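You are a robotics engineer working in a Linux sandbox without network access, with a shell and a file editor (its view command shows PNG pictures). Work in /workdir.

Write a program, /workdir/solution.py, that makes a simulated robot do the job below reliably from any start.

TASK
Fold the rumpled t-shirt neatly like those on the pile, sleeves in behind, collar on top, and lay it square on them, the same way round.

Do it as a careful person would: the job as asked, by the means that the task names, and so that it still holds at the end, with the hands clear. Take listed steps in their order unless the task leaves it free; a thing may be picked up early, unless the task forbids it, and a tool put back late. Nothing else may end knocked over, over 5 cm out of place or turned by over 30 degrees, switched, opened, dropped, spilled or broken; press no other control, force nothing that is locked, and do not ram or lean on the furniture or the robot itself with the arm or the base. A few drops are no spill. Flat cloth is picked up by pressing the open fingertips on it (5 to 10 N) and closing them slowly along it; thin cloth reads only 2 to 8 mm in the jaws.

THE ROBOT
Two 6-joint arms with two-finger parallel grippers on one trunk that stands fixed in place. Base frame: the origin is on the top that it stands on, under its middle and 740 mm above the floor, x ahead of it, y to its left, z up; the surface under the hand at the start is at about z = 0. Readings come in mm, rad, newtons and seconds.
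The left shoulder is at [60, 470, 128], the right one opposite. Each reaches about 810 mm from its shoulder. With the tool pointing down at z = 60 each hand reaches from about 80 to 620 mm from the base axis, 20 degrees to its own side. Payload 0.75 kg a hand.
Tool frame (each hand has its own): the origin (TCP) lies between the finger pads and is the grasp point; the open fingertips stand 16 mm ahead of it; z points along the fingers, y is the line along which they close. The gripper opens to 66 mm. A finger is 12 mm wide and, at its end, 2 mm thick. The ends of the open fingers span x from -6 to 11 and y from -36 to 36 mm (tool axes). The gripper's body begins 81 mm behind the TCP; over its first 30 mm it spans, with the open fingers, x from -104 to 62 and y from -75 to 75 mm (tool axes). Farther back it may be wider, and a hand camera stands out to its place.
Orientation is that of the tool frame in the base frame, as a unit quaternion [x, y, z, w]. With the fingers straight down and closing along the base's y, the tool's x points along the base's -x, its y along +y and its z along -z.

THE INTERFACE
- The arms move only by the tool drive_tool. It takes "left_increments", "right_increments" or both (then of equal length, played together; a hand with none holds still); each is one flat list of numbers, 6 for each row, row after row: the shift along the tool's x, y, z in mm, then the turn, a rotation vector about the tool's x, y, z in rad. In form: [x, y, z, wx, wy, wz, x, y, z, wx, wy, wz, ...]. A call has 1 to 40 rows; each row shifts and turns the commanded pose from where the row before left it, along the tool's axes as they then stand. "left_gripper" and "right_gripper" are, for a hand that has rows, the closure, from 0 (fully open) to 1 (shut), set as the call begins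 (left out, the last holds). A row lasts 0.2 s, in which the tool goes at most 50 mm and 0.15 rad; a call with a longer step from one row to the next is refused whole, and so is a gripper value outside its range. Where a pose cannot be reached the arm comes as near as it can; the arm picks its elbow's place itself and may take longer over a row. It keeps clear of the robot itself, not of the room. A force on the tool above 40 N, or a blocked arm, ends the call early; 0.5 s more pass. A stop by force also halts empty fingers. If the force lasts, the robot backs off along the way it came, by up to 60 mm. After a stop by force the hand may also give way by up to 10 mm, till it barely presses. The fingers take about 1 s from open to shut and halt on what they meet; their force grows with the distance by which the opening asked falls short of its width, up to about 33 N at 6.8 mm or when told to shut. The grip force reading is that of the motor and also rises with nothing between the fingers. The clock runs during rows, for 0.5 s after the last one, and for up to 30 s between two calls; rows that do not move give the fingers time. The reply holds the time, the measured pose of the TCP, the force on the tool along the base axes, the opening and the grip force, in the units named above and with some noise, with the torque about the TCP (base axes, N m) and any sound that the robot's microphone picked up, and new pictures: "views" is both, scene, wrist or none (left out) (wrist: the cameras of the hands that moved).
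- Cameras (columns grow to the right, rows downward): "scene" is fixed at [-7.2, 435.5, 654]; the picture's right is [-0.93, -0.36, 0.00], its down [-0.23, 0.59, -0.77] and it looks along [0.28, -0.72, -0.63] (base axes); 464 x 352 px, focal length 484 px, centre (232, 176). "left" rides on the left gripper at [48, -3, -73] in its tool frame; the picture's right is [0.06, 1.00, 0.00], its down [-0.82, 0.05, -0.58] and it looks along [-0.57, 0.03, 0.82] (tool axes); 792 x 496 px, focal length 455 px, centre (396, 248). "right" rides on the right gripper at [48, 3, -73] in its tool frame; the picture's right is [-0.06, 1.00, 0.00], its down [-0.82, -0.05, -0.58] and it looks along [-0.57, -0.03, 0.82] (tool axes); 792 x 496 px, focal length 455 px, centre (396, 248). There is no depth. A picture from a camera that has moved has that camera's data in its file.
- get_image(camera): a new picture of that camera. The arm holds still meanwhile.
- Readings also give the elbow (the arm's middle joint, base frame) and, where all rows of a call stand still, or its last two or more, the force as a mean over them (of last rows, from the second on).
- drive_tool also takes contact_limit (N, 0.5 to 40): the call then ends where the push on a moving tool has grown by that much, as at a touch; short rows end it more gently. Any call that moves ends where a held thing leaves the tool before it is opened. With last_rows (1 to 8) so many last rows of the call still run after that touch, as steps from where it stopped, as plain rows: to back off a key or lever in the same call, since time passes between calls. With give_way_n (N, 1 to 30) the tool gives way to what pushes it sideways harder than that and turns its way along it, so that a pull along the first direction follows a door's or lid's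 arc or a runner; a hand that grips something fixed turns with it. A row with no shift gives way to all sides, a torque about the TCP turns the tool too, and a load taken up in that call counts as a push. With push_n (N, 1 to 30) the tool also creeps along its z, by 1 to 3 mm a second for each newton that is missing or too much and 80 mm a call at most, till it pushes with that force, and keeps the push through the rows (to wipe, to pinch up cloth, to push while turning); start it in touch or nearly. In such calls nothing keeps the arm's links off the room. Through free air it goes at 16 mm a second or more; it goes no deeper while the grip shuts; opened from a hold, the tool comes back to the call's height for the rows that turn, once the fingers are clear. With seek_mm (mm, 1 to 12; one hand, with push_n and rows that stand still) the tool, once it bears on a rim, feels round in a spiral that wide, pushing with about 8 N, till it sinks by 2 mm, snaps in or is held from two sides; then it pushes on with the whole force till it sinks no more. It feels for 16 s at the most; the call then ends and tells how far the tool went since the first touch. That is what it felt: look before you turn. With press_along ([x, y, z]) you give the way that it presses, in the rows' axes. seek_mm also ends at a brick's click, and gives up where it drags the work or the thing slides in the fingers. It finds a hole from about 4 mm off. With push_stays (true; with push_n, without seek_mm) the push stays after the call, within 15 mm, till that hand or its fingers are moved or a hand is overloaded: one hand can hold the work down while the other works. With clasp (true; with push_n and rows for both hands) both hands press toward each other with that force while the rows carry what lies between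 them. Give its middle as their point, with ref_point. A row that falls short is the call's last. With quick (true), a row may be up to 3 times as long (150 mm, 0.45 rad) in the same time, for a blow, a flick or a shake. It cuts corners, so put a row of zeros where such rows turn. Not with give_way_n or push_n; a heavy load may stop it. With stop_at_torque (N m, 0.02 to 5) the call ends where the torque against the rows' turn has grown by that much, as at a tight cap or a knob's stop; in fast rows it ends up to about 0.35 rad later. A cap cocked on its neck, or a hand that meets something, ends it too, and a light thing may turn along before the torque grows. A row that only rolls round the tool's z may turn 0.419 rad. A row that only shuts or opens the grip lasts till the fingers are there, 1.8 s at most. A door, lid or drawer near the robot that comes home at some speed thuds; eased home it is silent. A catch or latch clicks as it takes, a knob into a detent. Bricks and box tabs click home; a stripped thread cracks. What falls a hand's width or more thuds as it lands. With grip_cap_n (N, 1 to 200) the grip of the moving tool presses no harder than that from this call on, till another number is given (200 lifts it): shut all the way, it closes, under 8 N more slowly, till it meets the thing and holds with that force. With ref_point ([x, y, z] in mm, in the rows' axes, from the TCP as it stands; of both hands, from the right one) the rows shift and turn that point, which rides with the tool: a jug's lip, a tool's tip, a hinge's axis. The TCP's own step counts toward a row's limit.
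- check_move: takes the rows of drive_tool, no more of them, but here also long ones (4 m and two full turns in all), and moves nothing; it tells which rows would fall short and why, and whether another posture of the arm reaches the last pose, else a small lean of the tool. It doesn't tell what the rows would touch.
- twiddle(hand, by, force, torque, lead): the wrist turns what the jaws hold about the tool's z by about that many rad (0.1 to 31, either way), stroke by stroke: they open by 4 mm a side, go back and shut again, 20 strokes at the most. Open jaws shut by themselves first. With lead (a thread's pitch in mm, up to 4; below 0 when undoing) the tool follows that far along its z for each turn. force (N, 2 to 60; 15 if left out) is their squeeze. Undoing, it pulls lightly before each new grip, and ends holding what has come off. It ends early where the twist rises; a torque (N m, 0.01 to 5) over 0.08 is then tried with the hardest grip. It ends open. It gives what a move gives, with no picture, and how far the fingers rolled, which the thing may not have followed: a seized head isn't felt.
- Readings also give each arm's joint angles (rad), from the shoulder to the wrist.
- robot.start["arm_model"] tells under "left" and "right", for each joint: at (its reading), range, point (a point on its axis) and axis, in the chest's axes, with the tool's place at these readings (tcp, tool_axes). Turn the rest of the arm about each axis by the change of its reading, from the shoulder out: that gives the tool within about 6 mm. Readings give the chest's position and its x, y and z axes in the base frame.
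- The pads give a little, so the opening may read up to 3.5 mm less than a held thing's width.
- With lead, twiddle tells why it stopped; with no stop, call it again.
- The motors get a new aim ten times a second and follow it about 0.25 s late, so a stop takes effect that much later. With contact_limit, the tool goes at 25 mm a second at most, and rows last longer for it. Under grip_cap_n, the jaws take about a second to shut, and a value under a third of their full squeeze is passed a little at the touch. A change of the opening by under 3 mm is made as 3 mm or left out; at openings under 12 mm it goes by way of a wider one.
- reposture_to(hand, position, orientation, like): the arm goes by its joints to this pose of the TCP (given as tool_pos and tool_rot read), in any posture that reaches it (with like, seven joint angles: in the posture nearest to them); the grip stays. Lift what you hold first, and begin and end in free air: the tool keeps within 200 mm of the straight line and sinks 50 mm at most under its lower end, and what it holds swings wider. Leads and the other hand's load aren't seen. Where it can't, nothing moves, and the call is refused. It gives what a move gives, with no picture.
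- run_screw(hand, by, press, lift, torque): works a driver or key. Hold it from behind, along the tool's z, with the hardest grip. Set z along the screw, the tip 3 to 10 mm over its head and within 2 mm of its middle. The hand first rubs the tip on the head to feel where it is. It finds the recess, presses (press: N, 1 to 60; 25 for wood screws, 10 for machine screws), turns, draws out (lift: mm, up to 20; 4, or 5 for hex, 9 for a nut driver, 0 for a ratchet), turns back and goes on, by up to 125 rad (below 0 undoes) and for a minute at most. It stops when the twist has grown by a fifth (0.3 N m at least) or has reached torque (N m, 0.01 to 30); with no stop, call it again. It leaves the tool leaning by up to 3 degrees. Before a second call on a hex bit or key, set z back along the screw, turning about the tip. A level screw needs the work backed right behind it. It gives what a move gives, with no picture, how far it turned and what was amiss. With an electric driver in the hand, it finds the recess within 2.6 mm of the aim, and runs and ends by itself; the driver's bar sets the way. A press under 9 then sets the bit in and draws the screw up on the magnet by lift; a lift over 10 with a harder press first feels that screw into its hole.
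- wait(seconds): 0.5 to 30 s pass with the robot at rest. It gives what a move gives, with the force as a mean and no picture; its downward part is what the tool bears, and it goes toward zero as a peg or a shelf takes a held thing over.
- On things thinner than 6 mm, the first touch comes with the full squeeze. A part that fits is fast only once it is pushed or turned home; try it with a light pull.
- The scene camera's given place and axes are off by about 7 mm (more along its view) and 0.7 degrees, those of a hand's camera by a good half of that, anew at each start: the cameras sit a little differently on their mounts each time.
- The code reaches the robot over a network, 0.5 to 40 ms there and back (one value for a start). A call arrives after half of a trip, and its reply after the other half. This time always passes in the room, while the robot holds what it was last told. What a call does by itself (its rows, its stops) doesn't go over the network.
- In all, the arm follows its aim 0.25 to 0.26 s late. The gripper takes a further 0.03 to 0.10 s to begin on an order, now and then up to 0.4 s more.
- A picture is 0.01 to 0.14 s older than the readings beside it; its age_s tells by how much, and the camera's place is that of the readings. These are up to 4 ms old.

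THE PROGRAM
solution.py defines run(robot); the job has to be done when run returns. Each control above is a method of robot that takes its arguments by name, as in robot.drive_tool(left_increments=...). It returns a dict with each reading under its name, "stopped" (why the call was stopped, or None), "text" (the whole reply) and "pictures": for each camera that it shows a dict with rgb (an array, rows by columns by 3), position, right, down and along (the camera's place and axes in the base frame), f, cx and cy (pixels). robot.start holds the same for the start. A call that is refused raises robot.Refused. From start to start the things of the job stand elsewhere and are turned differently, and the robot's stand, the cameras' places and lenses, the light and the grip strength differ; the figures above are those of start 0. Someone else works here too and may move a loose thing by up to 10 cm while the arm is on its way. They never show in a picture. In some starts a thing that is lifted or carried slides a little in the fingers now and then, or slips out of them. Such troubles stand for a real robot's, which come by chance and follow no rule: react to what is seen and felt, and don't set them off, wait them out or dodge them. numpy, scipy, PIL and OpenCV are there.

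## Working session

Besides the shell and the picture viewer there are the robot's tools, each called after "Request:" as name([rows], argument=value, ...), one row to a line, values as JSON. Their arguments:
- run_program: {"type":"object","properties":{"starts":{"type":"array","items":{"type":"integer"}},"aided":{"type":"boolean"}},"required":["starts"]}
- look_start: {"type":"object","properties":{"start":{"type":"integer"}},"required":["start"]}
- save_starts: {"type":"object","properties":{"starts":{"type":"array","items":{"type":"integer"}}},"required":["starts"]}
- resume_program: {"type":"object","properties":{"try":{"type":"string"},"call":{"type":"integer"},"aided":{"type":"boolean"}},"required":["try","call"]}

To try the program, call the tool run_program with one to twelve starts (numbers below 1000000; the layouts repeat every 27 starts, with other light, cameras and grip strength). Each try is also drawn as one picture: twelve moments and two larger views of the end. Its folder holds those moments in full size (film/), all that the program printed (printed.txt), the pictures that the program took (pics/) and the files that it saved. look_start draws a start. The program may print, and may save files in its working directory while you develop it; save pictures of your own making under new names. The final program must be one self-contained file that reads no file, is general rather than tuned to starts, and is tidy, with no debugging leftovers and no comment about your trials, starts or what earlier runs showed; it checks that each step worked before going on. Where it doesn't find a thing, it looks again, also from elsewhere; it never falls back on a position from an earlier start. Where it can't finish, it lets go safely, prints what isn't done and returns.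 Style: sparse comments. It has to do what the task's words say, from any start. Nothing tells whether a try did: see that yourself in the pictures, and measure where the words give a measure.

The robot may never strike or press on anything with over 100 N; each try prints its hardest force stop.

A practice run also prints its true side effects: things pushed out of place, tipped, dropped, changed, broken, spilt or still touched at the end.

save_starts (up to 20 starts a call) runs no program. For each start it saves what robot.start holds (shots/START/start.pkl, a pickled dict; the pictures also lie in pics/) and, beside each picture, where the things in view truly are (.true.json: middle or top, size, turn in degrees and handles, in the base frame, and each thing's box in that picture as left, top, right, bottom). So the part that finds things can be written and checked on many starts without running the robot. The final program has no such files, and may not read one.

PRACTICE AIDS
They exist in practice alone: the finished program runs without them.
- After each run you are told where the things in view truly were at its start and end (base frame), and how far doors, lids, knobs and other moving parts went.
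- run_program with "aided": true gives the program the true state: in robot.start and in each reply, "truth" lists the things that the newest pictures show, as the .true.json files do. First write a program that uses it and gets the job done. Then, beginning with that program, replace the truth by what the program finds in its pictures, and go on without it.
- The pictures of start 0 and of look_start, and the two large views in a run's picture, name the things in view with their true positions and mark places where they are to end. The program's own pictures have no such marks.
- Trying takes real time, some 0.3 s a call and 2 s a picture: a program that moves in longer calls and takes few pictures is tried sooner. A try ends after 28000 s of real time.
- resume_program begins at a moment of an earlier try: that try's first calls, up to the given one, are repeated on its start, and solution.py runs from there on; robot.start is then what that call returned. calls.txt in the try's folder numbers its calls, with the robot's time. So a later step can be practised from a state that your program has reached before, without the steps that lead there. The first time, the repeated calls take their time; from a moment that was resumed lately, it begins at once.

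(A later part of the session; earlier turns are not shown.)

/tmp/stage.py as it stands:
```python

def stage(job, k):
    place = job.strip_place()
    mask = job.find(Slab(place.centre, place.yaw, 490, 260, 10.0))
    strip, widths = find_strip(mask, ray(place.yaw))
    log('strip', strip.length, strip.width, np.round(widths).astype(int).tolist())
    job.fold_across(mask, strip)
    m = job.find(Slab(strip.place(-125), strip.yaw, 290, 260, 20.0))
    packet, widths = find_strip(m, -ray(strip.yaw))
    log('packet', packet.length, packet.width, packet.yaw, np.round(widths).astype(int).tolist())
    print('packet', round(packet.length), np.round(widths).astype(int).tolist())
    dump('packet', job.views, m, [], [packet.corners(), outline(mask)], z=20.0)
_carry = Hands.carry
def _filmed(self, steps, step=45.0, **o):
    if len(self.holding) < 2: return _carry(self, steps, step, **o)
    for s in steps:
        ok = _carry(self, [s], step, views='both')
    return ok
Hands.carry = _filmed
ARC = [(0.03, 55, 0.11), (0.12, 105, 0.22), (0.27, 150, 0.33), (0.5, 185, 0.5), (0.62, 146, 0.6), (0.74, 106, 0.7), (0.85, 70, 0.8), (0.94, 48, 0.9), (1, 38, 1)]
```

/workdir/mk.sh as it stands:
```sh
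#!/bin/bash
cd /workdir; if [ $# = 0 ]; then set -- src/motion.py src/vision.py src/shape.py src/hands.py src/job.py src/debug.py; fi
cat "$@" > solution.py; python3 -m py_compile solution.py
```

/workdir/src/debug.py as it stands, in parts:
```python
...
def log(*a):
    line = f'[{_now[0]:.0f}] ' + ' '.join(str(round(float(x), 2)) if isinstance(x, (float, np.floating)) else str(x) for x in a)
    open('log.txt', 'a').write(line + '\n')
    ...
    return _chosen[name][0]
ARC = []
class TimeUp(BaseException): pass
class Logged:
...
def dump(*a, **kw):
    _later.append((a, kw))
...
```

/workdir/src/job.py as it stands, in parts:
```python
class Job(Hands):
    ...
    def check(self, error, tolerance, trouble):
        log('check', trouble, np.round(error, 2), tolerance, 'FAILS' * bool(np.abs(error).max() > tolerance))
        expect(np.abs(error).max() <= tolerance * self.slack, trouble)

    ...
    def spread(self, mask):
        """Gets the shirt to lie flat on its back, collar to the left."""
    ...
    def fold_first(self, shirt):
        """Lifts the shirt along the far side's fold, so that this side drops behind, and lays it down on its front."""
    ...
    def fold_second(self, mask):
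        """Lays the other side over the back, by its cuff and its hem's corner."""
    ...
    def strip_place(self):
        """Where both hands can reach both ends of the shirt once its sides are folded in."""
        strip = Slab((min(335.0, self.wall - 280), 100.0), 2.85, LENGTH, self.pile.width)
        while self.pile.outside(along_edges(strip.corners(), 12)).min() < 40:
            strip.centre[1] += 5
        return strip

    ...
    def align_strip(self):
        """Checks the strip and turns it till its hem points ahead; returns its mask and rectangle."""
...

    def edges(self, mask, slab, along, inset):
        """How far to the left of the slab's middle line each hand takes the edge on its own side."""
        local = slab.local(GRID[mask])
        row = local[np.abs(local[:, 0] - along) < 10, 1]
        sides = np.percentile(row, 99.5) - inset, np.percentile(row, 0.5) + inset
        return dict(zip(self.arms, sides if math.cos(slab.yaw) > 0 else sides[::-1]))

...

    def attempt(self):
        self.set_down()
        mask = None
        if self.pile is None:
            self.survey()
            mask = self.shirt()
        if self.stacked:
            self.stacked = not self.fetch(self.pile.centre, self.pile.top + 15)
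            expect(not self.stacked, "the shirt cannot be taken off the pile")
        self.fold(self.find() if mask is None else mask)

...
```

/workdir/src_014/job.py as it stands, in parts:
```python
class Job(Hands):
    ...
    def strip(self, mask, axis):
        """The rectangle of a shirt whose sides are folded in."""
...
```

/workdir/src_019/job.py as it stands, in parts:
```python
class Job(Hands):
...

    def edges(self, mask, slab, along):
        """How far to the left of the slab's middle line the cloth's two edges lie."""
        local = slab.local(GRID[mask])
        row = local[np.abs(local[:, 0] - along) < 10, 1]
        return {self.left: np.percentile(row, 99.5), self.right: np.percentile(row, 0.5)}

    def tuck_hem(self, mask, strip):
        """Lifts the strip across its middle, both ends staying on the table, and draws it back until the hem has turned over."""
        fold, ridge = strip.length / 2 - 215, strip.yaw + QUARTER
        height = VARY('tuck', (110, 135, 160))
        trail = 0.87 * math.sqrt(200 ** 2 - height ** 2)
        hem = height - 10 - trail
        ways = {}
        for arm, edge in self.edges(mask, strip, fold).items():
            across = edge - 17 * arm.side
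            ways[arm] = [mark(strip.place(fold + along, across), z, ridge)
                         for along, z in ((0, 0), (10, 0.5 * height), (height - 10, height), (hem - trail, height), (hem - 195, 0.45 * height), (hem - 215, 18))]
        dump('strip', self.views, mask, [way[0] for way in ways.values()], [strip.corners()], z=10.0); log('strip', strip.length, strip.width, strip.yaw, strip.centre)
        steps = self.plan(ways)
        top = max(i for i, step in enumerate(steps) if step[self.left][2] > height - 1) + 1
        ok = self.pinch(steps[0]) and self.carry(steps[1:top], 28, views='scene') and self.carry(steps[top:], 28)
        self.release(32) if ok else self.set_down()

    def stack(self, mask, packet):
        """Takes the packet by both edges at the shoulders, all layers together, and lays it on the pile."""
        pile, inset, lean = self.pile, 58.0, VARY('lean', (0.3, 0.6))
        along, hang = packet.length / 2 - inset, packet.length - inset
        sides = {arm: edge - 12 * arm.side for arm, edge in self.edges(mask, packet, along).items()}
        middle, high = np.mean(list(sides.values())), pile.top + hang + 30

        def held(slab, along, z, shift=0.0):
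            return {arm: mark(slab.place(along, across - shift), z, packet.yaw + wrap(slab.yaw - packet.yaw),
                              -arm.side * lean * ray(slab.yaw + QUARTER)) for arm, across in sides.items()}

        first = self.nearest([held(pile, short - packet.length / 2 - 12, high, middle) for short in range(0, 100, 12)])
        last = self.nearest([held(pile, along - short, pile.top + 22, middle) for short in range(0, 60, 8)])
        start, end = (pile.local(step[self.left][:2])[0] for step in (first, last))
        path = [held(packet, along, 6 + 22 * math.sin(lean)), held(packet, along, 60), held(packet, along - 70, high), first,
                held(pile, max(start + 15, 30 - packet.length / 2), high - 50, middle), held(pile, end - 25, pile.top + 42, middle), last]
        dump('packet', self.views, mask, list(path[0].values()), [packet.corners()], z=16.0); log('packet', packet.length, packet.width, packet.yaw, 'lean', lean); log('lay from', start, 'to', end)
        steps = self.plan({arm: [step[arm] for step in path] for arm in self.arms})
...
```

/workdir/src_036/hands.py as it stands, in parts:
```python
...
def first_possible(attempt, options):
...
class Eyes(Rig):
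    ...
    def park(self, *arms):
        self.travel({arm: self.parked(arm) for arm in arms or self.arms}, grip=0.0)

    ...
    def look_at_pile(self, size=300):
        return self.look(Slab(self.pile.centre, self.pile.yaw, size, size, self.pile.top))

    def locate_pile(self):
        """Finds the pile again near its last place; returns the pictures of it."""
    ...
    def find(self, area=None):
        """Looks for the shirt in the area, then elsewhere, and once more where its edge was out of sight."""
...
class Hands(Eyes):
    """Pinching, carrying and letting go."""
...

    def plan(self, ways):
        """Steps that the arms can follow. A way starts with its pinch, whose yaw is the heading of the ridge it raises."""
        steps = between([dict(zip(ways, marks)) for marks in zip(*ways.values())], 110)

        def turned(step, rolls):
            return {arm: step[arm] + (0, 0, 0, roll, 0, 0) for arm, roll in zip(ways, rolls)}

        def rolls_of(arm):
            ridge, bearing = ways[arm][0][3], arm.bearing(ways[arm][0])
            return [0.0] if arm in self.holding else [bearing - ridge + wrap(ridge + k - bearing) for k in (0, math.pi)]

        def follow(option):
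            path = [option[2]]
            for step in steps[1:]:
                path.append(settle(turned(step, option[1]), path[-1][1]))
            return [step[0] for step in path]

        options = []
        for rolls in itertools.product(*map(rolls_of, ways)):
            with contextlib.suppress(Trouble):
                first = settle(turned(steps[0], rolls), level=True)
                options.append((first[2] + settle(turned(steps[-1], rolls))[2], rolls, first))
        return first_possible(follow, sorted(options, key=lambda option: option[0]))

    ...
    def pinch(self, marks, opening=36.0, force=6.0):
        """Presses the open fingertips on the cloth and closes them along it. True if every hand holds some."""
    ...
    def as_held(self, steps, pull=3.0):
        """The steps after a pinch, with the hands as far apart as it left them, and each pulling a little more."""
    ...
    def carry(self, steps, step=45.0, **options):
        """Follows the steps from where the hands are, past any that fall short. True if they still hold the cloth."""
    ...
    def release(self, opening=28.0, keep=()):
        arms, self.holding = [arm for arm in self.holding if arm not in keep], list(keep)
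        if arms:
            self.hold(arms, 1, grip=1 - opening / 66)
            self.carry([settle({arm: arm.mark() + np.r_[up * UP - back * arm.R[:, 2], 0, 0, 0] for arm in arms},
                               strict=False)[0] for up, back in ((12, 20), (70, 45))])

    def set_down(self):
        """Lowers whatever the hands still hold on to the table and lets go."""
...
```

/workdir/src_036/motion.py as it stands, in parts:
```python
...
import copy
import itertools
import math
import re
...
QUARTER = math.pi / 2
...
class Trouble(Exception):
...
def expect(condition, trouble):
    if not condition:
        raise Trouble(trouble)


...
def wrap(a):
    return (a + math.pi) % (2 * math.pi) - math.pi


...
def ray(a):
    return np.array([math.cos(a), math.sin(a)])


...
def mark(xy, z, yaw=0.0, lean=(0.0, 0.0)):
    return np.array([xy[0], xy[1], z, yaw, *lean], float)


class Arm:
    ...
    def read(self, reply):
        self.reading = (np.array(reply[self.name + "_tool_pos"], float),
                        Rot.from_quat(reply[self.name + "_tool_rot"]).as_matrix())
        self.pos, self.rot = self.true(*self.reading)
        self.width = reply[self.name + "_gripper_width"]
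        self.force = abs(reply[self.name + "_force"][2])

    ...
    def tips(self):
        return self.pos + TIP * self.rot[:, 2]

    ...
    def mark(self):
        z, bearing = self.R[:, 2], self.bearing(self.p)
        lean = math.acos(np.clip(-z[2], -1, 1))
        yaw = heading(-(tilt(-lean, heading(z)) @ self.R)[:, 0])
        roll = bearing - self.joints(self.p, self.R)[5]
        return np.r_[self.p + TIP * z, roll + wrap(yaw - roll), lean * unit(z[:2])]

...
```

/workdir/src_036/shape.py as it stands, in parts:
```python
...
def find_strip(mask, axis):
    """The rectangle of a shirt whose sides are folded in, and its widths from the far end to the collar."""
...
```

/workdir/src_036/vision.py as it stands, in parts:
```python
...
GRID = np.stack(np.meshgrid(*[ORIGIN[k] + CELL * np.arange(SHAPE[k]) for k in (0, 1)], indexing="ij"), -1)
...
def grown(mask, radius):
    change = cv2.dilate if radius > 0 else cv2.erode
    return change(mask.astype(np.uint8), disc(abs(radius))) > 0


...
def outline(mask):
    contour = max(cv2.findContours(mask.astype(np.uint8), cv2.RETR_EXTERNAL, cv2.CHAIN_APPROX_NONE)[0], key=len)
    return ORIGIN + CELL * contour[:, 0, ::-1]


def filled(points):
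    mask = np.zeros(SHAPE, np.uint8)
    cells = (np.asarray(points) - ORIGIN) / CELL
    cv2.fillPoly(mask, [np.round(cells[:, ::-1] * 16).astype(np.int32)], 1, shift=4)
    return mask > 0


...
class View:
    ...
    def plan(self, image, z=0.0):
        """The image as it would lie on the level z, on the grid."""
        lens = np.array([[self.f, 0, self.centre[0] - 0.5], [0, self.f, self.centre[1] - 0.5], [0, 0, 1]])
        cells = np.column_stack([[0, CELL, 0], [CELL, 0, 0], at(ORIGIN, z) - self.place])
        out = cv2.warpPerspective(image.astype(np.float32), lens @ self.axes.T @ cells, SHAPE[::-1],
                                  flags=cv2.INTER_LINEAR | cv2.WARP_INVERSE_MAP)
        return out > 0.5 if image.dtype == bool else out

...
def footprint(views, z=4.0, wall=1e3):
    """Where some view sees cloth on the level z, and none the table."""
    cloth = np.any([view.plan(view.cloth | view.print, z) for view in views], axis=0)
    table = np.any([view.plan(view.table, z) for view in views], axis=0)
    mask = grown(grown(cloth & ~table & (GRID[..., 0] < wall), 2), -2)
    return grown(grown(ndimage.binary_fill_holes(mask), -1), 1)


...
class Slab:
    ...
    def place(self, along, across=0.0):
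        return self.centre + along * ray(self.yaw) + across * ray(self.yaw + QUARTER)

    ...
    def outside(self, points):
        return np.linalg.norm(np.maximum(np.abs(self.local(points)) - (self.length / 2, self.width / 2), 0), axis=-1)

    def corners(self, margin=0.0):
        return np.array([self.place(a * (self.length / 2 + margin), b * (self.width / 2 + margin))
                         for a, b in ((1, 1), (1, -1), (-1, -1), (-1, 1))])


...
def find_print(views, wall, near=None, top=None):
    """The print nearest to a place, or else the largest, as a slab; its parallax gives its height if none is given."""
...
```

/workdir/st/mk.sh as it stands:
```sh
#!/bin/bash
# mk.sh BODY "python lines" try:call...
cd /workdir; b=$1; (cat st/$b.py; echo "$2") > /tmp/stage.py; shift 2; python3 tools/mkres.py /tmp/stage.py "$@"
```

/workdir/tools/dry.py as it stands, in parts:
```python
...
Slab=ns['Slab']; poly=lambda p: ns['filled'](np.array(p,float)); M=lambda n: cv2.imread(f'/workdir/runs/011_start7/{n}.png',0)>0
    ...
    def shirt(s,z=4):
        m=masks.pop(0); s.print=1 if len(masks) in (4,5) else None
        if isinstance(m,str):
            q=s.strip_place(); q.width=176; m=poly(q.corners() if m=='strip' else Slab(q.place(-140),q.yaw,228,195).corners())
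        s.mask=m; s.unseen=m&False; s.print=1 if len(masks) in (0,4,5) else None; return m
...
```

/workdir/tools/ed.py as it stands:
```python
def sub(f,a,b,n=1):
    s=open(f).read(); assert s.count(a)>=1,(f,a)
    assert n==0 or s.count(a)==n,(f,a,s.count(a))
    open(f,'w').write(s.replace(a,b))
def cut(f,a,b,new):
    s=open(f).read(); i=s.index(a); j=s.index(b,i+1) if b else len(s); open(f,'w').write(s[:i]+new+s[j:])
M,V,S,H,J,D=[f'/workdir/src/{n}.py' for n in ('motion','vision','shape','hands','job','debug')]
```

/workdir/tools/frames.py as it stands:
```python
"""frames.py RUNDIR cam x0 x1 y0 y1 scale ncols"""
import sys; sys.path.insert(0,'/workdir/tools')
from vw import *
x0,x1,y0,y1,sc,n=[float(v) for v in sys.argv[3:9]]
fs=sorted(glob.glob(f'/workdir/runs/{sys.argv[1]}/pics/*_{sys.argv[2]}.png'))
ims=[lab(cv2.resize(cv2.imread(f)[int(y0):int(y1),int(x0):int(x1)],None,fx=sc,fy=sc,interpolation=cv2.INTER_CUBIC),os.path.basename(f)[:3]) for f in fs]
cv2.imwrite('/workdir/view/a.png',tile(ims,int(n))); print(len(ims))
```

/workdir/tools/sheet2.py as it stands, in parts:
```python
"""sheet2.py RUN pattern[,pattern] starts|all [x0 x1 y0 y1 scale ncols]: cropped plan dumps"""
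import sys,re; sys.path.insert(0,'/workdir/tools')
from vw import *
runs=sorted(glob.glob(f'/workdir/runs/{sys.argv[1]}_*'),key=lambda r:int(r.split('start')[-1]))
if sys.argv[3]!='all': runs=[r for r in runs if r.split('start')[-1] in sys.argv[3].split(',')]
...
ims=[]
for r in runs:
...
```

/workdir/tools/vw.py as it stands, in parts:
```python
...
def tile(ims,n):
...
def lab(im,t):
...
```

View /workdir/view/a.png

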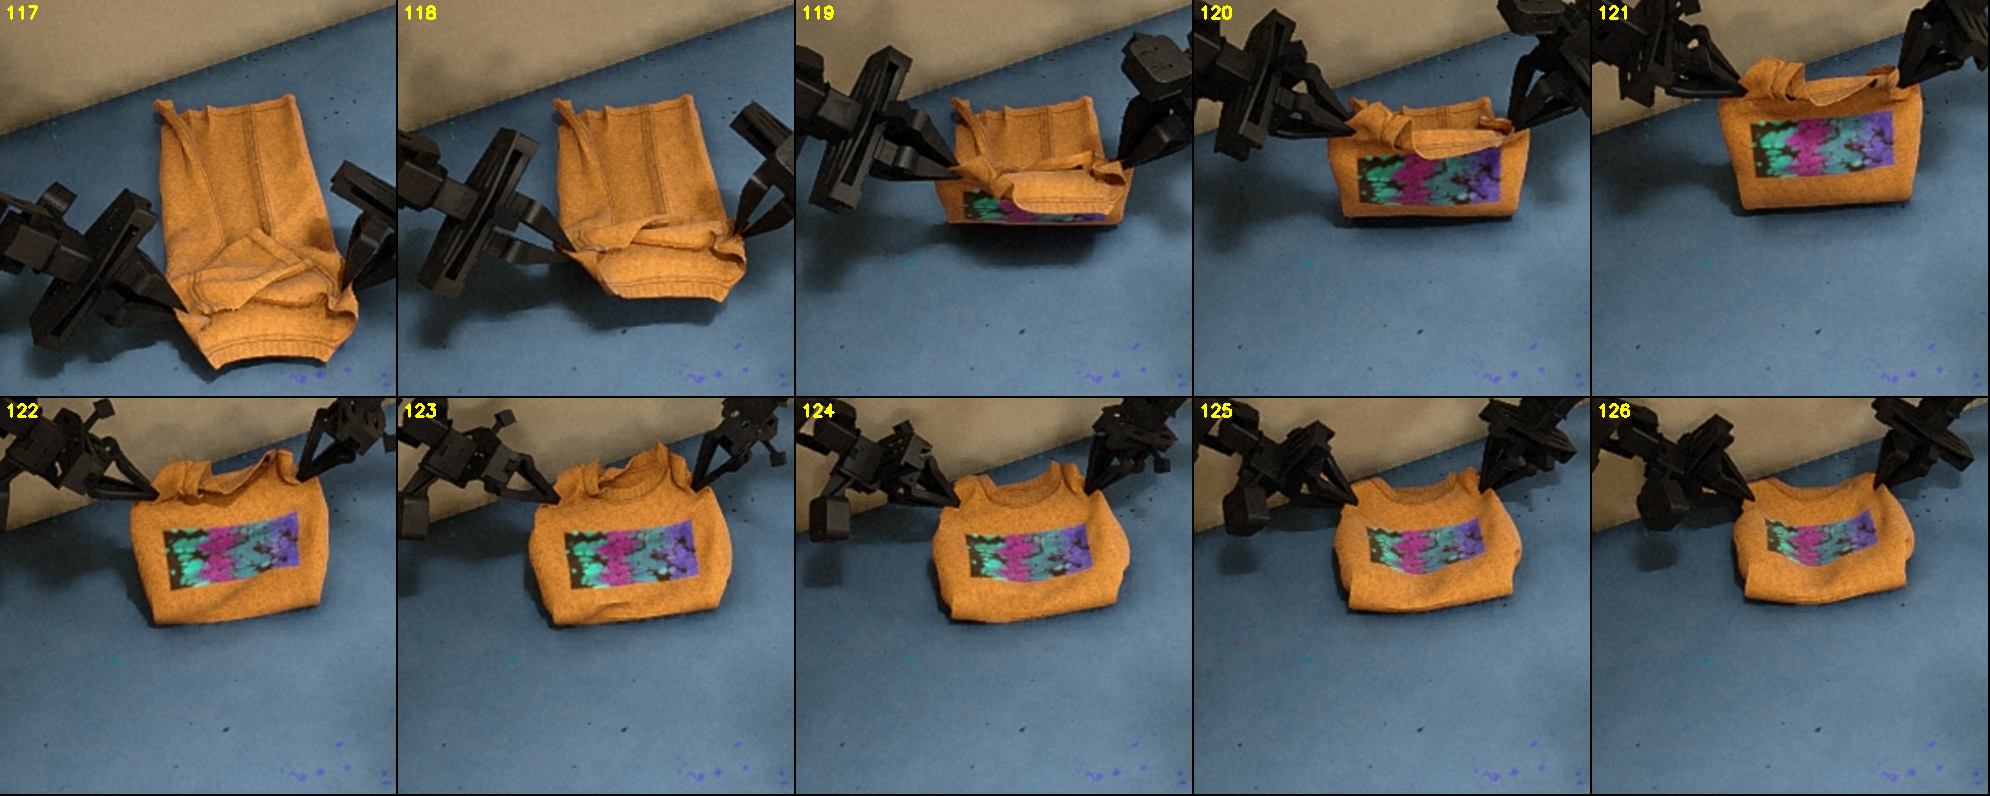

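```bash
cd /workdir; cat > /tmp/e.py <<'E'
exec(open('/workdir/tools/ed.py').read())
sub(D,"ARC = []\n","")
cut(J,"    def edges(self, mask","    def attempt(self)",'''    def edges(self, mask, slab, along):
        """How far to the left of the slab's middle line the edge on each hand's side lies."""
        local = slab.local(GRID[mask])
        return dict(zip(self.arms, np.percentile(local[np.abs(local[:, 0] - along) < 10, 1], (99.5, 0.5))))

    def astride(self, sides, slab, along, z, lean=0.7, turn=0.0):
        """A mark for each hand at its edge of the slab. The hands lean inward; a turn of 1 turns the cloth over."""
        return {arm: mark(slab.place(along, across), z, slab.yaw + arm.side * turn * math.pi,
                          -arm.side * lean * ray(slab.yaw + QUARTER)) for arm, across in sides.items()}

    def fold_across(self, mask, strip):
        """Takes the hem by both corners and turns it over on to the sleeves."""
        start = strip.length / 2 - 22
        end = 2 * (self.pile.length + 9) - strip.length - start
        sides = {arm: across - arm.side * 12 for arm, across in self.edges(mask, strip, start).items()}
        shift = np.mean([*self.edges(mask, strip, end - 20).values()]) - np.mean([*sides.values()])
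        path = [self.astride(sides, strip, start, 3, 0.2)]
        for share in np.linspace(0, 1, 10)[1:]:
            s = share * math.pi
            path.append(self.astride({arm: across + share * shift for arm, across in sides.items()}, strip,
                                     start + (end - start) * (1 - math.cos(s)) / 2,
                                     0.4 * (start - end) * math.sin(s) + 12 + 24 * share, 0.75, -share))
        dump('turned', self.views, mask, [*path[0].values(), *path[-1].values()], [strip.corners()], z=10.0)
        steps = self.plan({arm: [step[arm] for step in path] for arm in self.arms})
        expect(self.pinch(steps[0], 42, 9), "the hem cannot be pinched")
        steps = self.as_held(steps)
        half = len(steps) * 2 // 3
        expect(self.carry(steps[:half], 30) and self.carry(steps[half:], 25), "the hem slipped while it was turned over")
        log('at', *[np.round(arm.tips() - steps[-1][arm][:3]) for arm in self.arms])
        self.release(32)

    def stack(self, mask, packet, under):
        """Takes the packet at the shoulders, all layers together, turns it over and lays it on the pile."""
        pile, along = self.pile, packet.length / 2 - 55
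        outer, lower = self.edges(mask, packet, -along), self.edges(under, packet, -along)
        sides = {arm: arm.side * (min(arm.side * outer[arm], arm.side * lower[arm]) - 11) for arm in self.arms}
        held, high = functools.partial(self.astride, sides), pile.top + 205
        first = first_possible(self.reachable, [held(pile, k - packet.length / 2, high) for k in range(24, 100, 12)])
        last = first_possible(self.reachable, [held(pile, along - k, pile.top + 32) for k in range(5, 65, 8)])
        start, end = (pile.local(step[self.left][:2])[0] for step in (first, last))
        midway = Slab((packet.centre + pile.centre) / 2, (packet.yaw + pile.yaw) / 2, 0, 0)
        path = [held(packet, on - along, z, lean, turn - 1) for on, z, lean, turn in (
            (0, 8, 0.15, 0), (4, 55, 0.6, 0.06), (30, 115, 0.75, 0.2), (80, 175, 0.75, 0.38), (110, high, 0.75, 0.6))]
        path += [held(midway, 0, high), first, held(pile, start + 3, pile.top + 165), held(pile, start + 15, pile.top + 125),
                 held(pile, end - 22, pile.top + 72), held(pile, end + 3, pile.top + 50), last]
        dump('packet', self.views, mask, list(path[0].values()), [packet.corners(), outline(under)], z=20.0)
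        log('along', along, 'outer', *outer.values(), 'lower', *lower.values()); log('lay from', start, 'to', end)
        steps = self.plan({arm: [step[arm] for step in path] for arm in self.arms})
        expect(self.pinch(steps[0], 48, 10), "the folded shirt cannot be pinched")
        steps = self.as_held(steps)
        over = max(i for i, step in enumerate(steps) if step[self.left][2] > high - 1) + 1
        for part, speed in ((steps[:over], 28), (steps[over:], 22)):
            if not self.carry(part, speed):
                self.set_down()
                patch = find_print(self.look_at_pile(), self.wall, pile.centre)
                self.stacked = not patch or pile.outside(patch.centre) > 0 or patch.top > pile.top + 8
                raise Trouble("the folded shirt slipped on its way to the pile")
            log('at', *[np.round(arm.tips() - part[-1][arm][:3]) for arm in self.arms])
        self.release(40)
        self.stacked = True

    def inspect(self, before):
        """Checks the shirt on the pile by its print, and by what it adds to the pile's outline."""
        pile, after = self.pile, self.look_at_pile()
        dump('done', after, None, [], [pile.corners()], z=pile.top + 18)
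        log('pile', pile.centre, pile.yaw, pile.length, pile.width, pile.top)
        model, laid = find_print(before, self.wall, pile.centre, pile.top), find_print(after, self.wall, pile.centre)
        expect(laid and laid.top > pile.top + 8, "the shirt does not lie on the pile")
        bare = np.any([view.plan(view.table, pile.top + 15) for view in before], axis=0)
        added = grown(grown(footprint(after, pile.top + 15, self.wall) & bare, -2), 2) & filled(pile.corners(120))
        local = pile.local(GRID[added | filled(pile.corners())])
        ahead, left, behind, right = np.r_[local.max(0), -local.min(0)] - np.tile((pile.length, pile.width), 2) / 2
        log('print', pile.local(laid.centre), pile.local(model.centre), laid.top, laid.length, laid.width, model.length, model.width)
        self.check(pile.local(laid.centre) - pile.local(model.centre), 25, "the shirt lies off the pile's middle")
        self.check(wrap(2 * (laid.yaw - pile.yaw)) / 2, 0.2, "the shirt lies askew on the pile")
        self.check([ahead, left, right], 28, "the shirt hangs over the pile's edge")
        self.check(left + right, 45, "the shirt is wider than the pile")
        self.check(behind, 15, "something sticks out at the shirt's fold")

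    def fold(self, mask):
        shirt = self.spread(mask)
        self.locate_pile()
        self.fold_first(shirt)
        self.fold_second(self.find())
        self.finish(*self.align_strip())

    def finish(self, under, strip):
        strip.yaw = wrap(strip.yaw + math.pi)
        self.fold_across(under, strip)
        before = self.locate_pile()
        mask = self.find(Slab(strip.place(-100), strip.yaw, 290, 260, 20.0))
        packet, widths = find_strip(mask, -ray(strip.yaw))
        packet.yaw = wrap(packet.yaw + math.pi)
        log('packet', packet.length, packet.width, packet.yaw, np.round(widths).astype(int).tolist())
        self.check(packet.length - self.pile.length - 5, 22, "the folded shirt has not the pile's length")
        self.check(widths - self.pile.width - 5, 25, "the folded shirt has not the pile's width")
        self.stack(mask, packet, under)
        self.inspect(before)

''')
sub(M,"import itertools\n","import functools\nimport itertools\n")
sub('/workdir/tools/dry.py',"Slab(q.place(-140),q.yaw,228,195)","Slab(q.place(100),q.yaw,226,185)")
E
python3 /tmp/e.py; ./mk.sh; time (for k in 0 1; do python3 tools/dry.py $(seq $k 2 22) > /tmp/dry$k.txt 2>&1 & done; wait); cat /tmp/dry[01].txt | cut -c1-200 | grep -v 'run None fetch True' | head -70
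```

```text
BAD 169 right [ 103. -307.  255.] [ 0.69 -1.04  2.34  0.52  1.41  0.87] [-0.34 -0.07  0.02  0.25  0.21 -0.3 ] 1 0.14
BAD 169 right [  91. -332.  254.] [ 0.14 -1.05  2.37  0.75  1.81  0.46] [-0.55 -0.01  0.03  0.23  0.39 -0.4 ] 1 0.14
0 [ 175. -274.] -0.12 bad 2 t 204 gap 10 cpu 6.7 [(-90, 54)] [255, 272, 272]
2 [ 249. -203.] 0.4 bad 0 t 208 gap 10 cpu 7.0 [(-89, 53)] [272, 272, 272]
BAD 0 right [288. -38. 274.] [ 1.08  0.63  0.46 -0.    2.06  1.08] [0. 0. 0. 0. 0. 0.] 0 0.11
4 [ 215. -231.] 0.37 bad 1 t 203 gap 35 cpu 7.3 [(-90, 54)] [235, 272, 272]
6 [ 234. -166.] 0.51 bad 0 t 208 gap 10 cpu 6.7 [(-90, 54)] [255, 272, 272]
8 [ 308. -294.] -0.51 bad 0 t 211 gap 10 cpu 7.3 [(-89, 45)] [272, 272, 272]
10 [ 270. -272.] 0.33 bad 0 t 207 gap 28 cpu 6.9 [(-90, 54)] [235, 272, 272]
12 [ 210. -279.] -0.19 bad 0 t 204 gap 10 cpu 7.0 [(-90, 54)] [255, 272, 272]
14 [ 186. -212.] -0.44 bad 0 t 208 gap 10 cpu 7.2 [(-89, 53)] [272, 272, 272]
16 [ 177. -183.] 0.26 bad 0 t 207 gap 28 cpu 6.9 [(-90, 54)] [235, 272, 272]
BAD 0 right [290.  -9. 228.] [1.11 0.7  0.5  0.   1.96 1.11] [0. 0. 0. 0. 0. 0.] 0 0.09
18 [ 246. -284.] -0.31 bad 1 t 205 gap 10 cpu 7.0 [(-90, 54)] [255, 272, 272]
20 [ 254. -276.] 0.38 bad 0 t 210 gap 10 cpu 7.1 [(-89, 53)] [272, 272, 272]
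22 [ 234. -202.] -0.12 bad 0 t 204 gap 28 cpu 6.9 [(-90, 54)] [235, 272, 272]
1 [ 188. -196.] 0.26 bad 0 t 206 gap 35 cpu 7.2 [(-90, 54)] [235, 272, 272]
3 [ 217. -230.] -0.37 bad 0 t 205 gap 10 cpu 7.3 [(-90, 54)] [255, 272, 272]
5 [ 281. -337.] 0.03 bad 0 t 212 gap 10 cpu 7.6 [(-89, 53)] [272, 272, 272]
7 [ 122. -178.] 0.12 bad 0 t 204 gap 28 cpu 7.2 [(-90, 54)] [235, 272, 272]
9 [ 144. -256.] -0.05 bad 0 t 205 gap 10 cpu 7.0 [(-90, 54)] [255, 272, 272]
11 [ 295. -307.] 0.16 bad 0 t 211 gap 10 cpu 7.3 [(-89, 53)] [272, 272, 272]
13 [ 227. -234.] -0.42 bad 0 t 207 gap 28 cpu 7.4 [(-90, 54)] [235, 272, 272]
15 [ 213. -181.] 0.37 bad 0 t 209 gap 10 cpu 6.7 [(-90, 54)] [255, 272, 272]
17 [ 201. -214.] 0.26 bad 0 t 209 gap 10 cpu 7.2 [(-89, 53)] [272, 272, 272]
19 [ 256. -220.] 0.02 bad 0 t 204 gap 28 cpu 7.1 [(-90, 54)] [235, 272, 272]
21 [ 236. -271.] 0.28 bad 0 t 208 gap 10 cpu 7.2 [(-90, 54)] [255, 272, 272]
real	1m24.981s
user	2m42.958s
sys	0m0.685s
```

```bash
cd /workdir; cat > /tmp/e.py <<'E'
exec(open('/workdir/tools/ed.py').read())
sub(H,"def plan(self, ways):","def plan(self, ways, spacing=110):")
sub(H,"zip(*ways.values())], 110)","zip(*ways.values())], spacing)")
sub(J,"""        steps = self.plan({arm: [step[arm] for step in path] for arm in self.arms})
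        expect(self.pinch(steps[0], 48, 10)""","""        steps = self.plan({arm: [step[arm] for step in path] for arm in self.arms}, 65)
        expect(self.pinch(steps[0], 48, 10)""")
E
python3 /tmp/e.py; ./mk.sh; python3 tools/dry.py 0 9 12
cat > st/finish_body.py <<'E'
_carry = Hands.carry
def _filmed(self, steps, step=45.0, **o):
    if len(self.holding) < 2 or not FILM: return _carry(self, steps, step, **o)
    for i in range(0, len(steps), FILM):
        ok = _carry(self, steps[i:i + FILM], step, views='scene')
    return ok
Hands.carry = _filmed
def stage(job, k):
    job.slack = 3
    place = job.strip_place()
    mask = job.find(Slab(place.centre, place.yaw, 490, 260, 10.0))
    strip, widths = find_strip(mask, ray(place.yaw))
    log('strip', strip.length, strip.width, np.round(widths).astype(int).tolist())
    job.finish(mask, strip)
    job.park()
E
st/mk.sh finish_body "FILM = 2" 036_start120:80 036_start112:95
```

```text
   run None fetch True
0 [ 175. -274.] -0.12 bad 0 t 204 gap 10 cpu 7.0 [(-90, 54)] [255, 272, 272]
   run None fetch True
9 [ 144. -256.] -0.05 bad 0 t 205 gap 10 cpu 7.1 [(-90, 54)] [255, 272, 272]
   run None fetch True
12 [ 210. -279.] -0.19 bad 0 t 204 gap 10 cpu 7.4 [(-90, 54)] [255, 272, 272]
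```

Request:
resume_program(try="036_start120", call=80, aided=true)

```text
start 120: the program ran to its end; ended at 262 s after 43 calls; force stops 0; side effects: none; picture: runs/039_start120/film.png
truly, at the start (base frame, mm): orange t-shirt middle [173.0, 64.0, 26.0], its own corners (two of the hem, then the upper outer ends) [[187.0, 51.0, 1.0], [178.0, 118.0, 1.0], [172.0, 159.0, 5.0], [205.0, -29.0, 1.0]], the middle of its top edge [218.0, 170.0, 1.0], 24% lying open; folded orange t-shirt middle [210.0, -279.0, 31.0], turned -101.0 degrees; folded orange t-shirt middle [219.0, -293.0, 10.0], turned -103.0 degrees
truly, at the end (base frame, mm): orange t-shirt middle [195.0, -285.0, 56.0], its own corners (two of the hem, then the upper outer ends) [[273.0, -290.0, 82.0], [264.0, -336.0, 67.0], [220.0, -244.0, 56.0], [191.0, -341.0, 52.0]], the middle of its top edge [276.0, -317.0, 54.0], 25% lying open; folded orange t-shirt middle [211.0, -278.0, 31.0], turned -100.0 degrees
```

```bash
cd /workdir; grep -v -e truth -e '\]   #' runs/039_start120/log.txt | cut -c1-170; python3 tools/frames.py 039_start120 scene 30 464 50 330 0.92 5
```

```text
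[192] resumed 036_start120 80 0
[197] unseen 0
[197] strip 421.98 180.11 [187, 180, 180, 180, 181, 180, 181, 181, 177, 174, 172, 172, 172, 169]
[204] touch [1. 4. 1.] [-1. -4. -2.]
[206] shut (array([ 3.,  2., -0.]), 4.1) (array([ 1., -0., -4.]), 3.5)
[206] as held 5.58 -3.01
[215] at [4. 3. 1.] [ 0. -2. -6.]
[224] pile again {'centre': array([ 207.84363632, -275.47952641]), 'yaw': -0.16422921022770254, 'length': np.float64(216.0), 'width': np.float64(178.0), 'top': 37.0}
[226] unseen 0
[226] packet 218.94 223.08 -0.31 [201, 205, 210, 214, 216, 218, 221, 225, 231, 232, 235, 237, 239, 241]
[226] check the folded shirt has not the pile's length -2.06 22 
[226] check the folded shirt has not the pile's width [17.56 22.06 27.09 30.9  33.33 35.24 37.83 42.32 47.96 49.18 52.46 53.75
 55.51 58.02] 25 FAILS
[226] along 54.47 outer 118.16 -117.17 lower 78.18 -88.12
[226] lay from -85.47 to 49.47
[235] touch [ 4. -3. -4.] [ 0.  2. -4.]
[237] shut (array([ 0., -8., -5.]), 8.4) (array([ 1.,  6., -6.]), 7.3)
[237] as held -4.12 3.49
[249] at [ -1.  -4. -13.] [-2.  5. -7.]
[254] at [-9. -5. -5.] [-2.  5. -4.]
[260] pile [ 207.84363632 -275.47952641] -0.16 216.0 178.0 37.0
[260] print [-36.75130863 -14.93667827] [-34.   -7.5] 70.0 59.83 105.8 64.14 126.52
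[260] check the shirt lies off the pile's middle [-2.75 -7.44] 25 
[260] check the shirt lies askew on the pile -0.08 0.2 
[260] check the shirt hangs over the pile's edge [ 1.81  6.9  24.92] 28 
[260] check the shirt is wider than the pile 31.82 45 
[260] check something sticks out at the shirt's fold 1.33 15 
16
```

View /workdir/view/a.png

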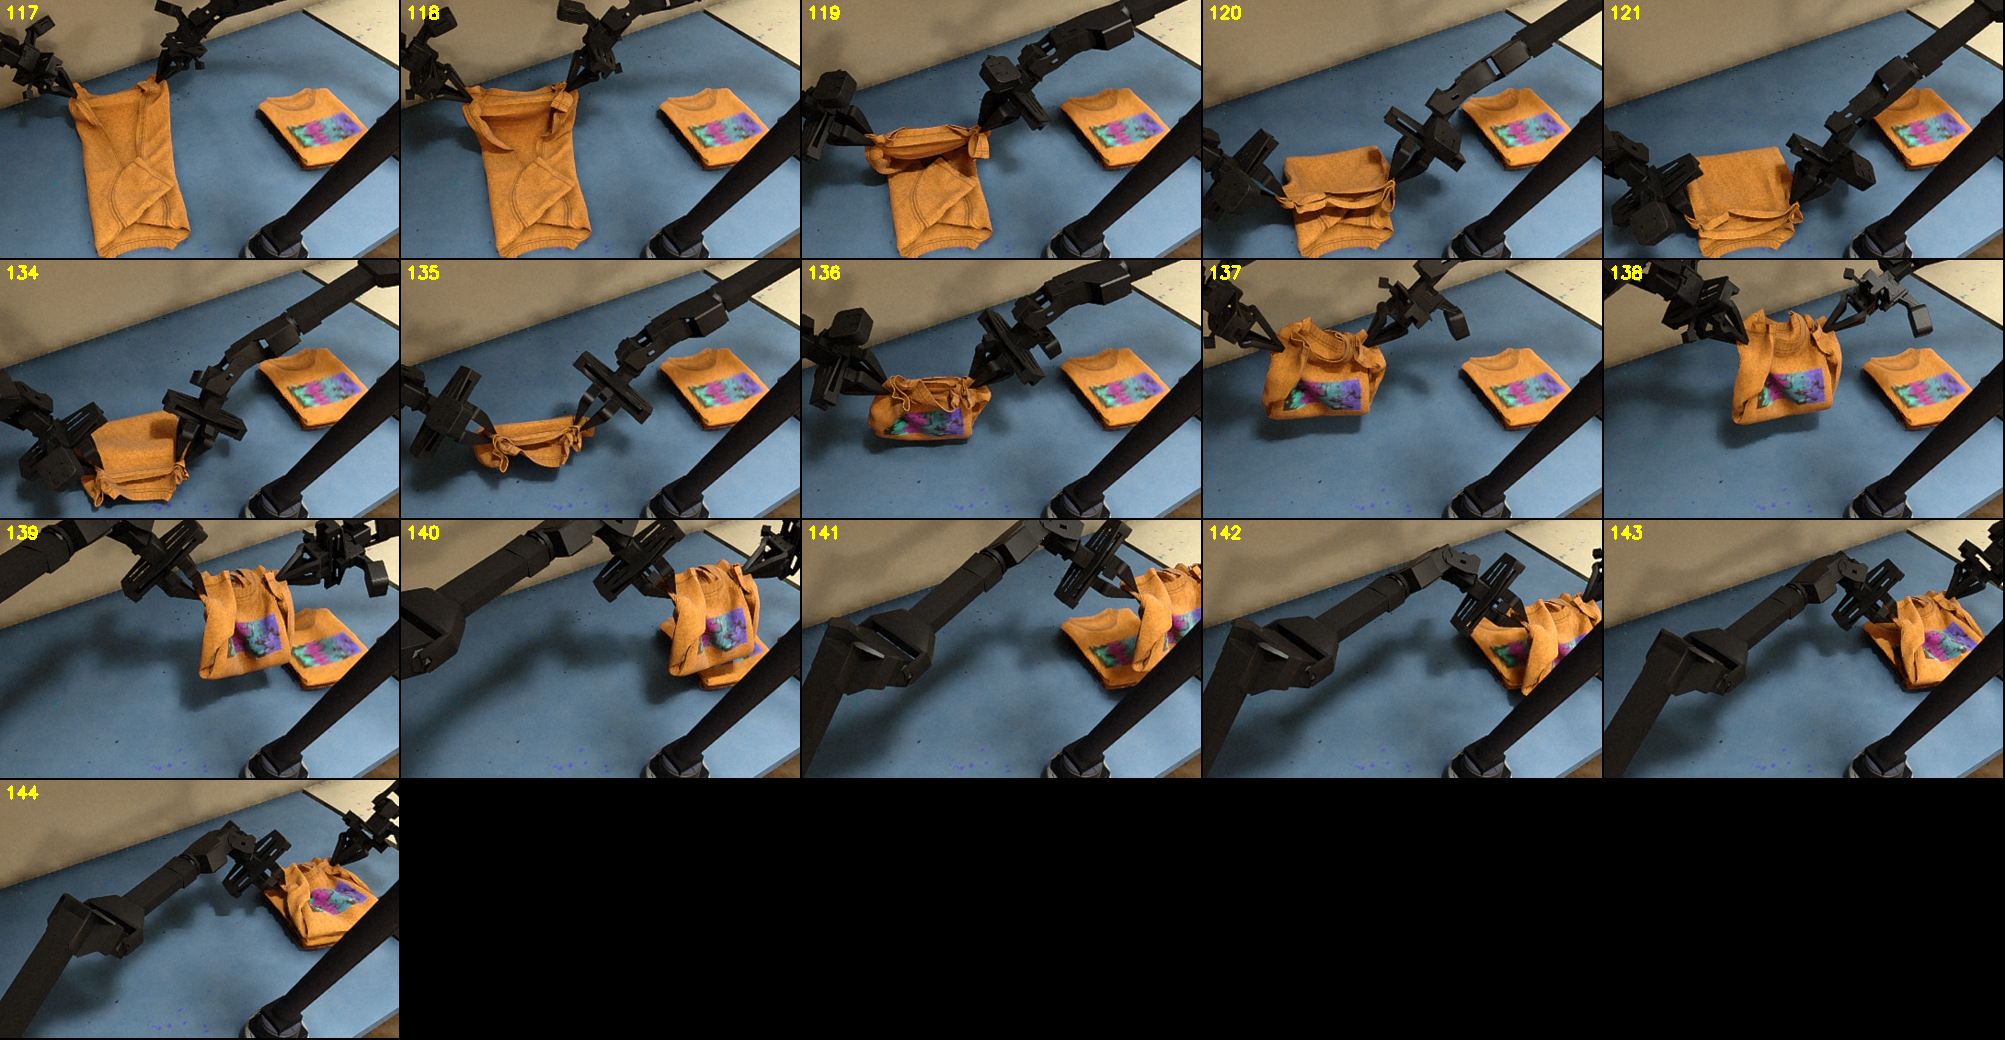

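```bash
cd /workdir; cp -r src src_hemover; cp src_036/* src/; sed -n '/def fold_second/,/def stack/p' runs/028_start81/solution.py | grep -v -e 'dump(' ; grep VARY runs/028_start*/log.txt | sed 's/runs.028_start//; s/.log.txt:.[0-9]*. VARY//' | awk '{a[$1]=a[$1]" "$2"="$3} END{for(k in a) print k,a[k]}' | sort -n
```

```text
    def fold_second(self, mask):
        """Lays the other side over the back, by its cuff and its hem's corner."""
        expect(self.print is None, "the shirt did not turn on to its front")
        edge, points, axis = outline(mask), GRID[mask], ray(QUARTER)
        for _ in range(2):
            along, across = points @ axis, points @ normal(axis)
            rows = np.array([(a, across[np.abs(along - a) < 5].min())
                             for a in np.linspace(along.min() + 40, along.max() - 70, 12)])
            slope, crease = np.polyfit(*rows.T, 1)
            out, axis = normal(axis), unit(axis + slope * normal(axis))
        cuff = edge[np.argmax(edge @ (out + 0.35 * axis))] - 11 * out - 17 * axis
        hem = edge[np.argmax(edge @ (out - axis))] - 12 * out + 15 * axis
        ways, flaps = {}, []
        for arm, xy, less, end, up in ((self.left, cuff, 11, 36, 0), (self.right, hem, 8, 27, 8)):
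            flap = xy @ out - (crease + slope * xy @ axis) - (self.pile.width - less)
            ways[arm] = [mark(xy - (flap - 16) * (1 - math.cos(s)) * out + up * s / math.pi * axis,
                              0.68 * flap * math.sin(s) + end * math.sqrt(s / math.pi), heading(axis),
                              0.75 * s / math.pi * out) for s in np.linspace(0, math.pi, 7)]
            flaps.append(flap)
            log('flap', arm.name, flap)
        self.check(rows[:, 1] - slope * rows[:, 0] - crease, 10, "the first fold is crooked")
        self.check(flaps[0] - (HALF[CUFF - 1, 0] - self.pile.width / 2 + 4), 28, "the second sleeve does not lie flat")
        self.check(flaps[1] - (HALF[0, 0] - self.pile.width / 2 - 12), 22, "the hem does not lie flat")
        expect(self.handle(self.plan(ways), 32, 24), "the shirt slipped while its second side was folded")

    def strip_place(self):
        """Where both hands can reach both ends of the shirt once its sides are folded in."""
        strip = Slab((min(335.0, self.wall - 280), 100.0), 2.85, LENGTH, self.pile.width)
        while self.pile.outside(along_edges(strip.corners(), 12)).min() < 40:
            strip.centre[1] += 5
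        return strip

    def turn_strip(self, mask, strip, place):
        """Slides the strip round by its two ends."""
        local = strip.local(GRID[mask])
        spine = local[np.abs(local[:, 1]) < 7, 0]
        ways = {}
        for arm, along, pull in ((self.left, spine.max() - 15, -4), (self.right, spine.min() + 15, 4)):
            ways[arm] = [mark(strip.place(along), 0, strip.yaw + QUARTER)]
            for share, z in ((0, 22), (0.25, 24), (0.5, 24), (0.75, 24), (1, 22), (1, 10)):
                slab = Slab(strip.centre + share * (place.centre - strip.centre),
                            strip.yaw + share * wrap(place.yaw - strip.yaw), 0, 0)
                ways[arm].append(mark(slab.place(along + pull), z, slab.yaw + QUARTER))
        self.handle(self.plan(ways), 36, 30)

    def align_strip(self):
        """Checks the strip and turns it till its hem points ahead; returns its mask and rectangle."""
        area, place = Slab((self.wall - 290, 210.0), QUARTER, 500, 300, 10.0), self.strip_place()
        for _ in range(4):
            mask = self.find(area)
            axis = np.linalg.eigh(np.cov(GRID[mask].T))[1][:, 1]
            strip, widths = find_strip(mask, axis * np.sign(axis @ ray((QUARTER + place.yaw) / 2)))
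            log('strip', strip.length, strip.width, strip.yaw, strip.centre, np.round(widths).astype(int).tolist())
            self.check(strip.length - LENGTH, 22, "the folded sides are bunched up")
            self.check(widths - (self.pile.width - 8), 26, "the sides are not folded straight")
            if abs(wrap(strip.yaw - place.yaw)) < 0.2 and np.linalg.norm(strip.centre - place.centre) < 35:
                return mask, strip
            self.turn_strip(mask, strip, place)
            area = Slab(place.centre, place.yaw, 490, 260, 10.0)
        raise Trouble("the shirt cannot be turned")

    def edges(self, mask, slab, along, inset):
        """How far to the left of the slab's middle line each hand takes the edge on its own side."""
        local = slab.local(GRID[mask])
        row = local[np.abs(local[:, 0] - along) < 10, 1]
        sides = np.percentile(row, 99.5) - inset, np.percentile(row, 0.5) + inset
        return dict(zip(self.arms, sides if math.cos(slab.yaw) > 0 else sides[::-1]))

    def fold_across(self, mask, strip):
        """Takes the shoulders by both edges and turns them over on to the hem."""
        draw = VARY('draw', (0, 14)); pull = VARY('pull', (0, 4))
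        start, end, ways = strip.length / 2 - 55, 5 - strip.length / 2, {}
        sides = self.edges(mask, strip, start, 12 - draw / 2)
        middle = np.mean(list(sides.values()))
        for arm, across in sides.items():
            inwards = arm.side * ray(strip.yaw + QUARTER)
            ways[arm] = [mark(strip.place(start, across), 6, strip.yaw, 0.2 * inwards)]
            for share in np.linspace(0, 1, 10)[1:]:
                s = share * math.pi
                xy = strip.place(start + (end - start) * (1 - math.cos(s)) / 2, across - share * middle)
                z = 0.4 * (start - end) * math.sin(s) + 12 + 26 * share
                ways[arm].append(mark(xy, z, strip.yaw + arm.side * s, 0.75 * inwards))
        steps = self.plan(ways)
        expect(self.pinch(steps[0], 42, 10, draw), "the shoulders cannot be pinched")
        steps = self.as_held(steps, pull)
        half = len(steps) * 2 // 3
        expect(self.carry(steps[:half], 30) and self.carry(steps[half:], 25), "the shirt slipped while it was folded across")
        log('at', *[np.round(arm.tips() - steps[-1][arm][:3]) for arm in self.arms])
        self.release(32)

    def stack(self, mask, packet, under, hem):
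24  draw=0 pull=0
25  draw=14 pull=0
26  draw=0 pull=4
81  draw=0 pull=0
82  draw=14 pull=4
83  draw=0 pull=4
86  draw=0 pull=0
88  draw=14 pull=4
89  draw=0 pull=0
91  draw=0 pull=4
96  draw=14 pull=4
```

```bash
cd /workdir; python3 tools/sheet2.py 028 turned@-1:,packet@-1: 81,91,96,89,24,86,83,25 90 640 -90 260 1.4 8
```

```text
16
```

View /workdir/view/a.png

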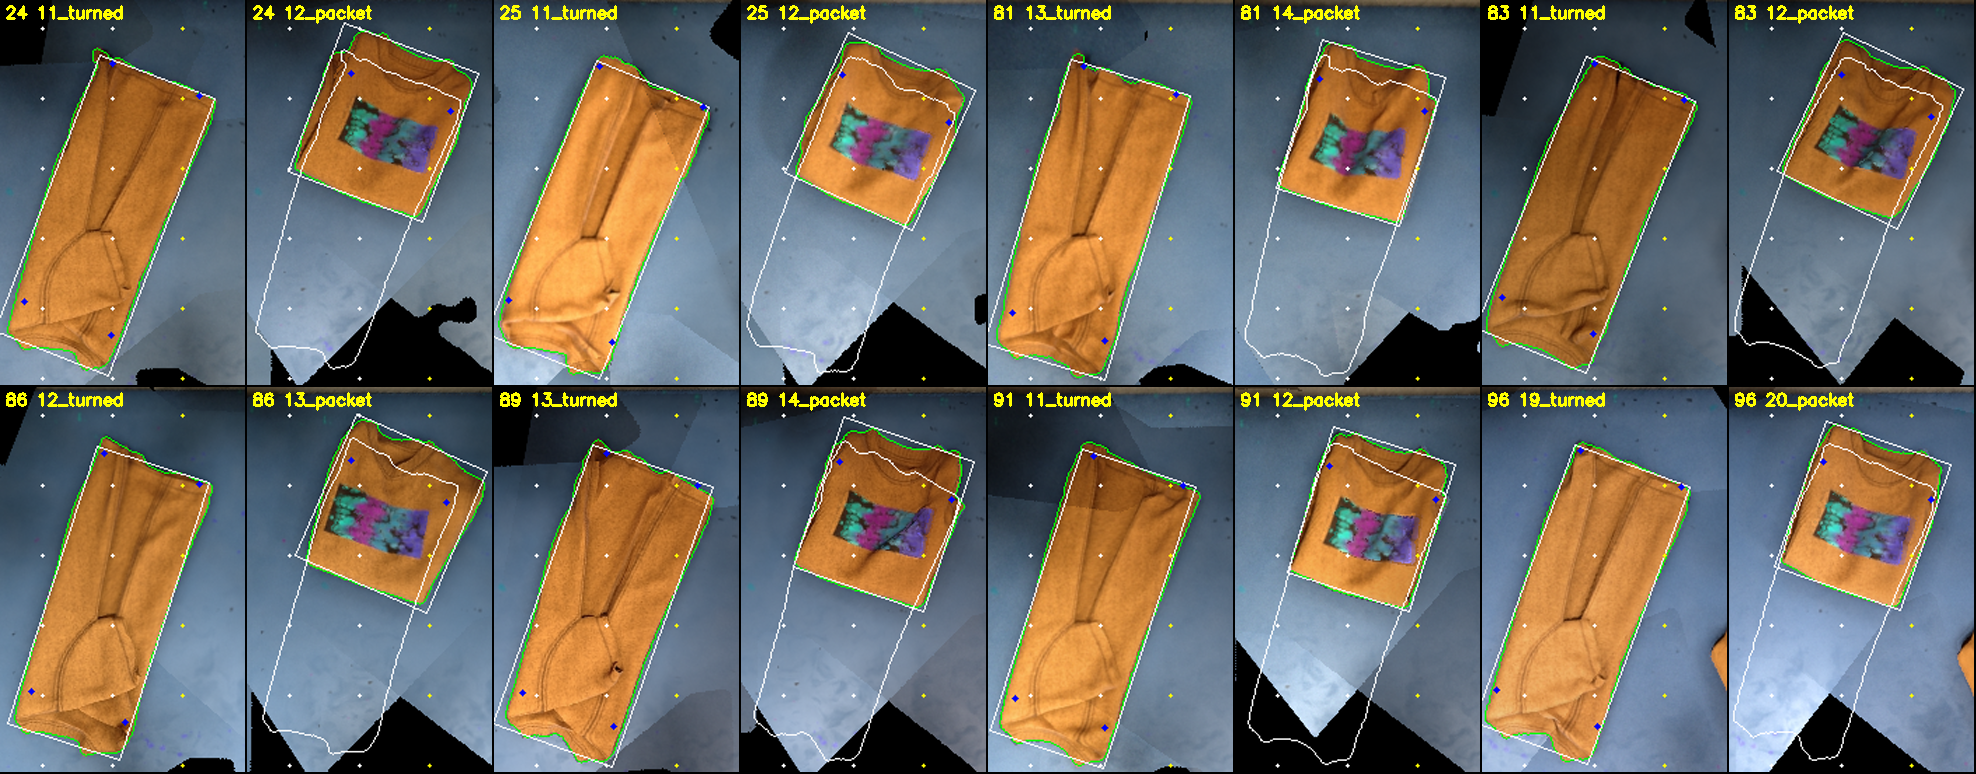

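```bash
cd /workdir; python3 - <<'E'
import sys; sys.path.insert(0,'/workdir/tools')
from vw import *
ims=[]
for cam in ('left','right'):
    for n in (117,119,121,123,126):
        im=cv2.imread(f'/workdir/runs/038_start120/pics/{n}_{cam}.png')[20:496,146:646]
        ims.append(lab(cv2.resize(im,None,fx=0.8,fy=0.8,interpolation=cv2.INTER_AREA),f'{n} {cam}'))
cv2.imwrite('/workdir/view/a.png',tile(ims,5))
E
for r in 028 034 036; do for f in runs/${r}_start*/log.txt; do grep -v truth $f | awk -v f=$(echo $f | sed 's/.*start//; s/.log.txt//') '/as held/{n++; if(want){getline; w=$0; sub(/.*L\[/,"",w); split(w,a," "); h=a[4]" "a[9]; want=0}} /check the sides are not/{want=1} /\] packet /{s=$0; sub(/.*\[/,"",s); sub(/\]/,"",s); split(s,b,", "); m=0; for(k in b) if(b[k]+0>m) m=b[k]+0; print f,h,"max",m, "strip", st} /\] strip /{st=$4}'; done; done | column -c 200
```

```text
bash: column: command not found
```

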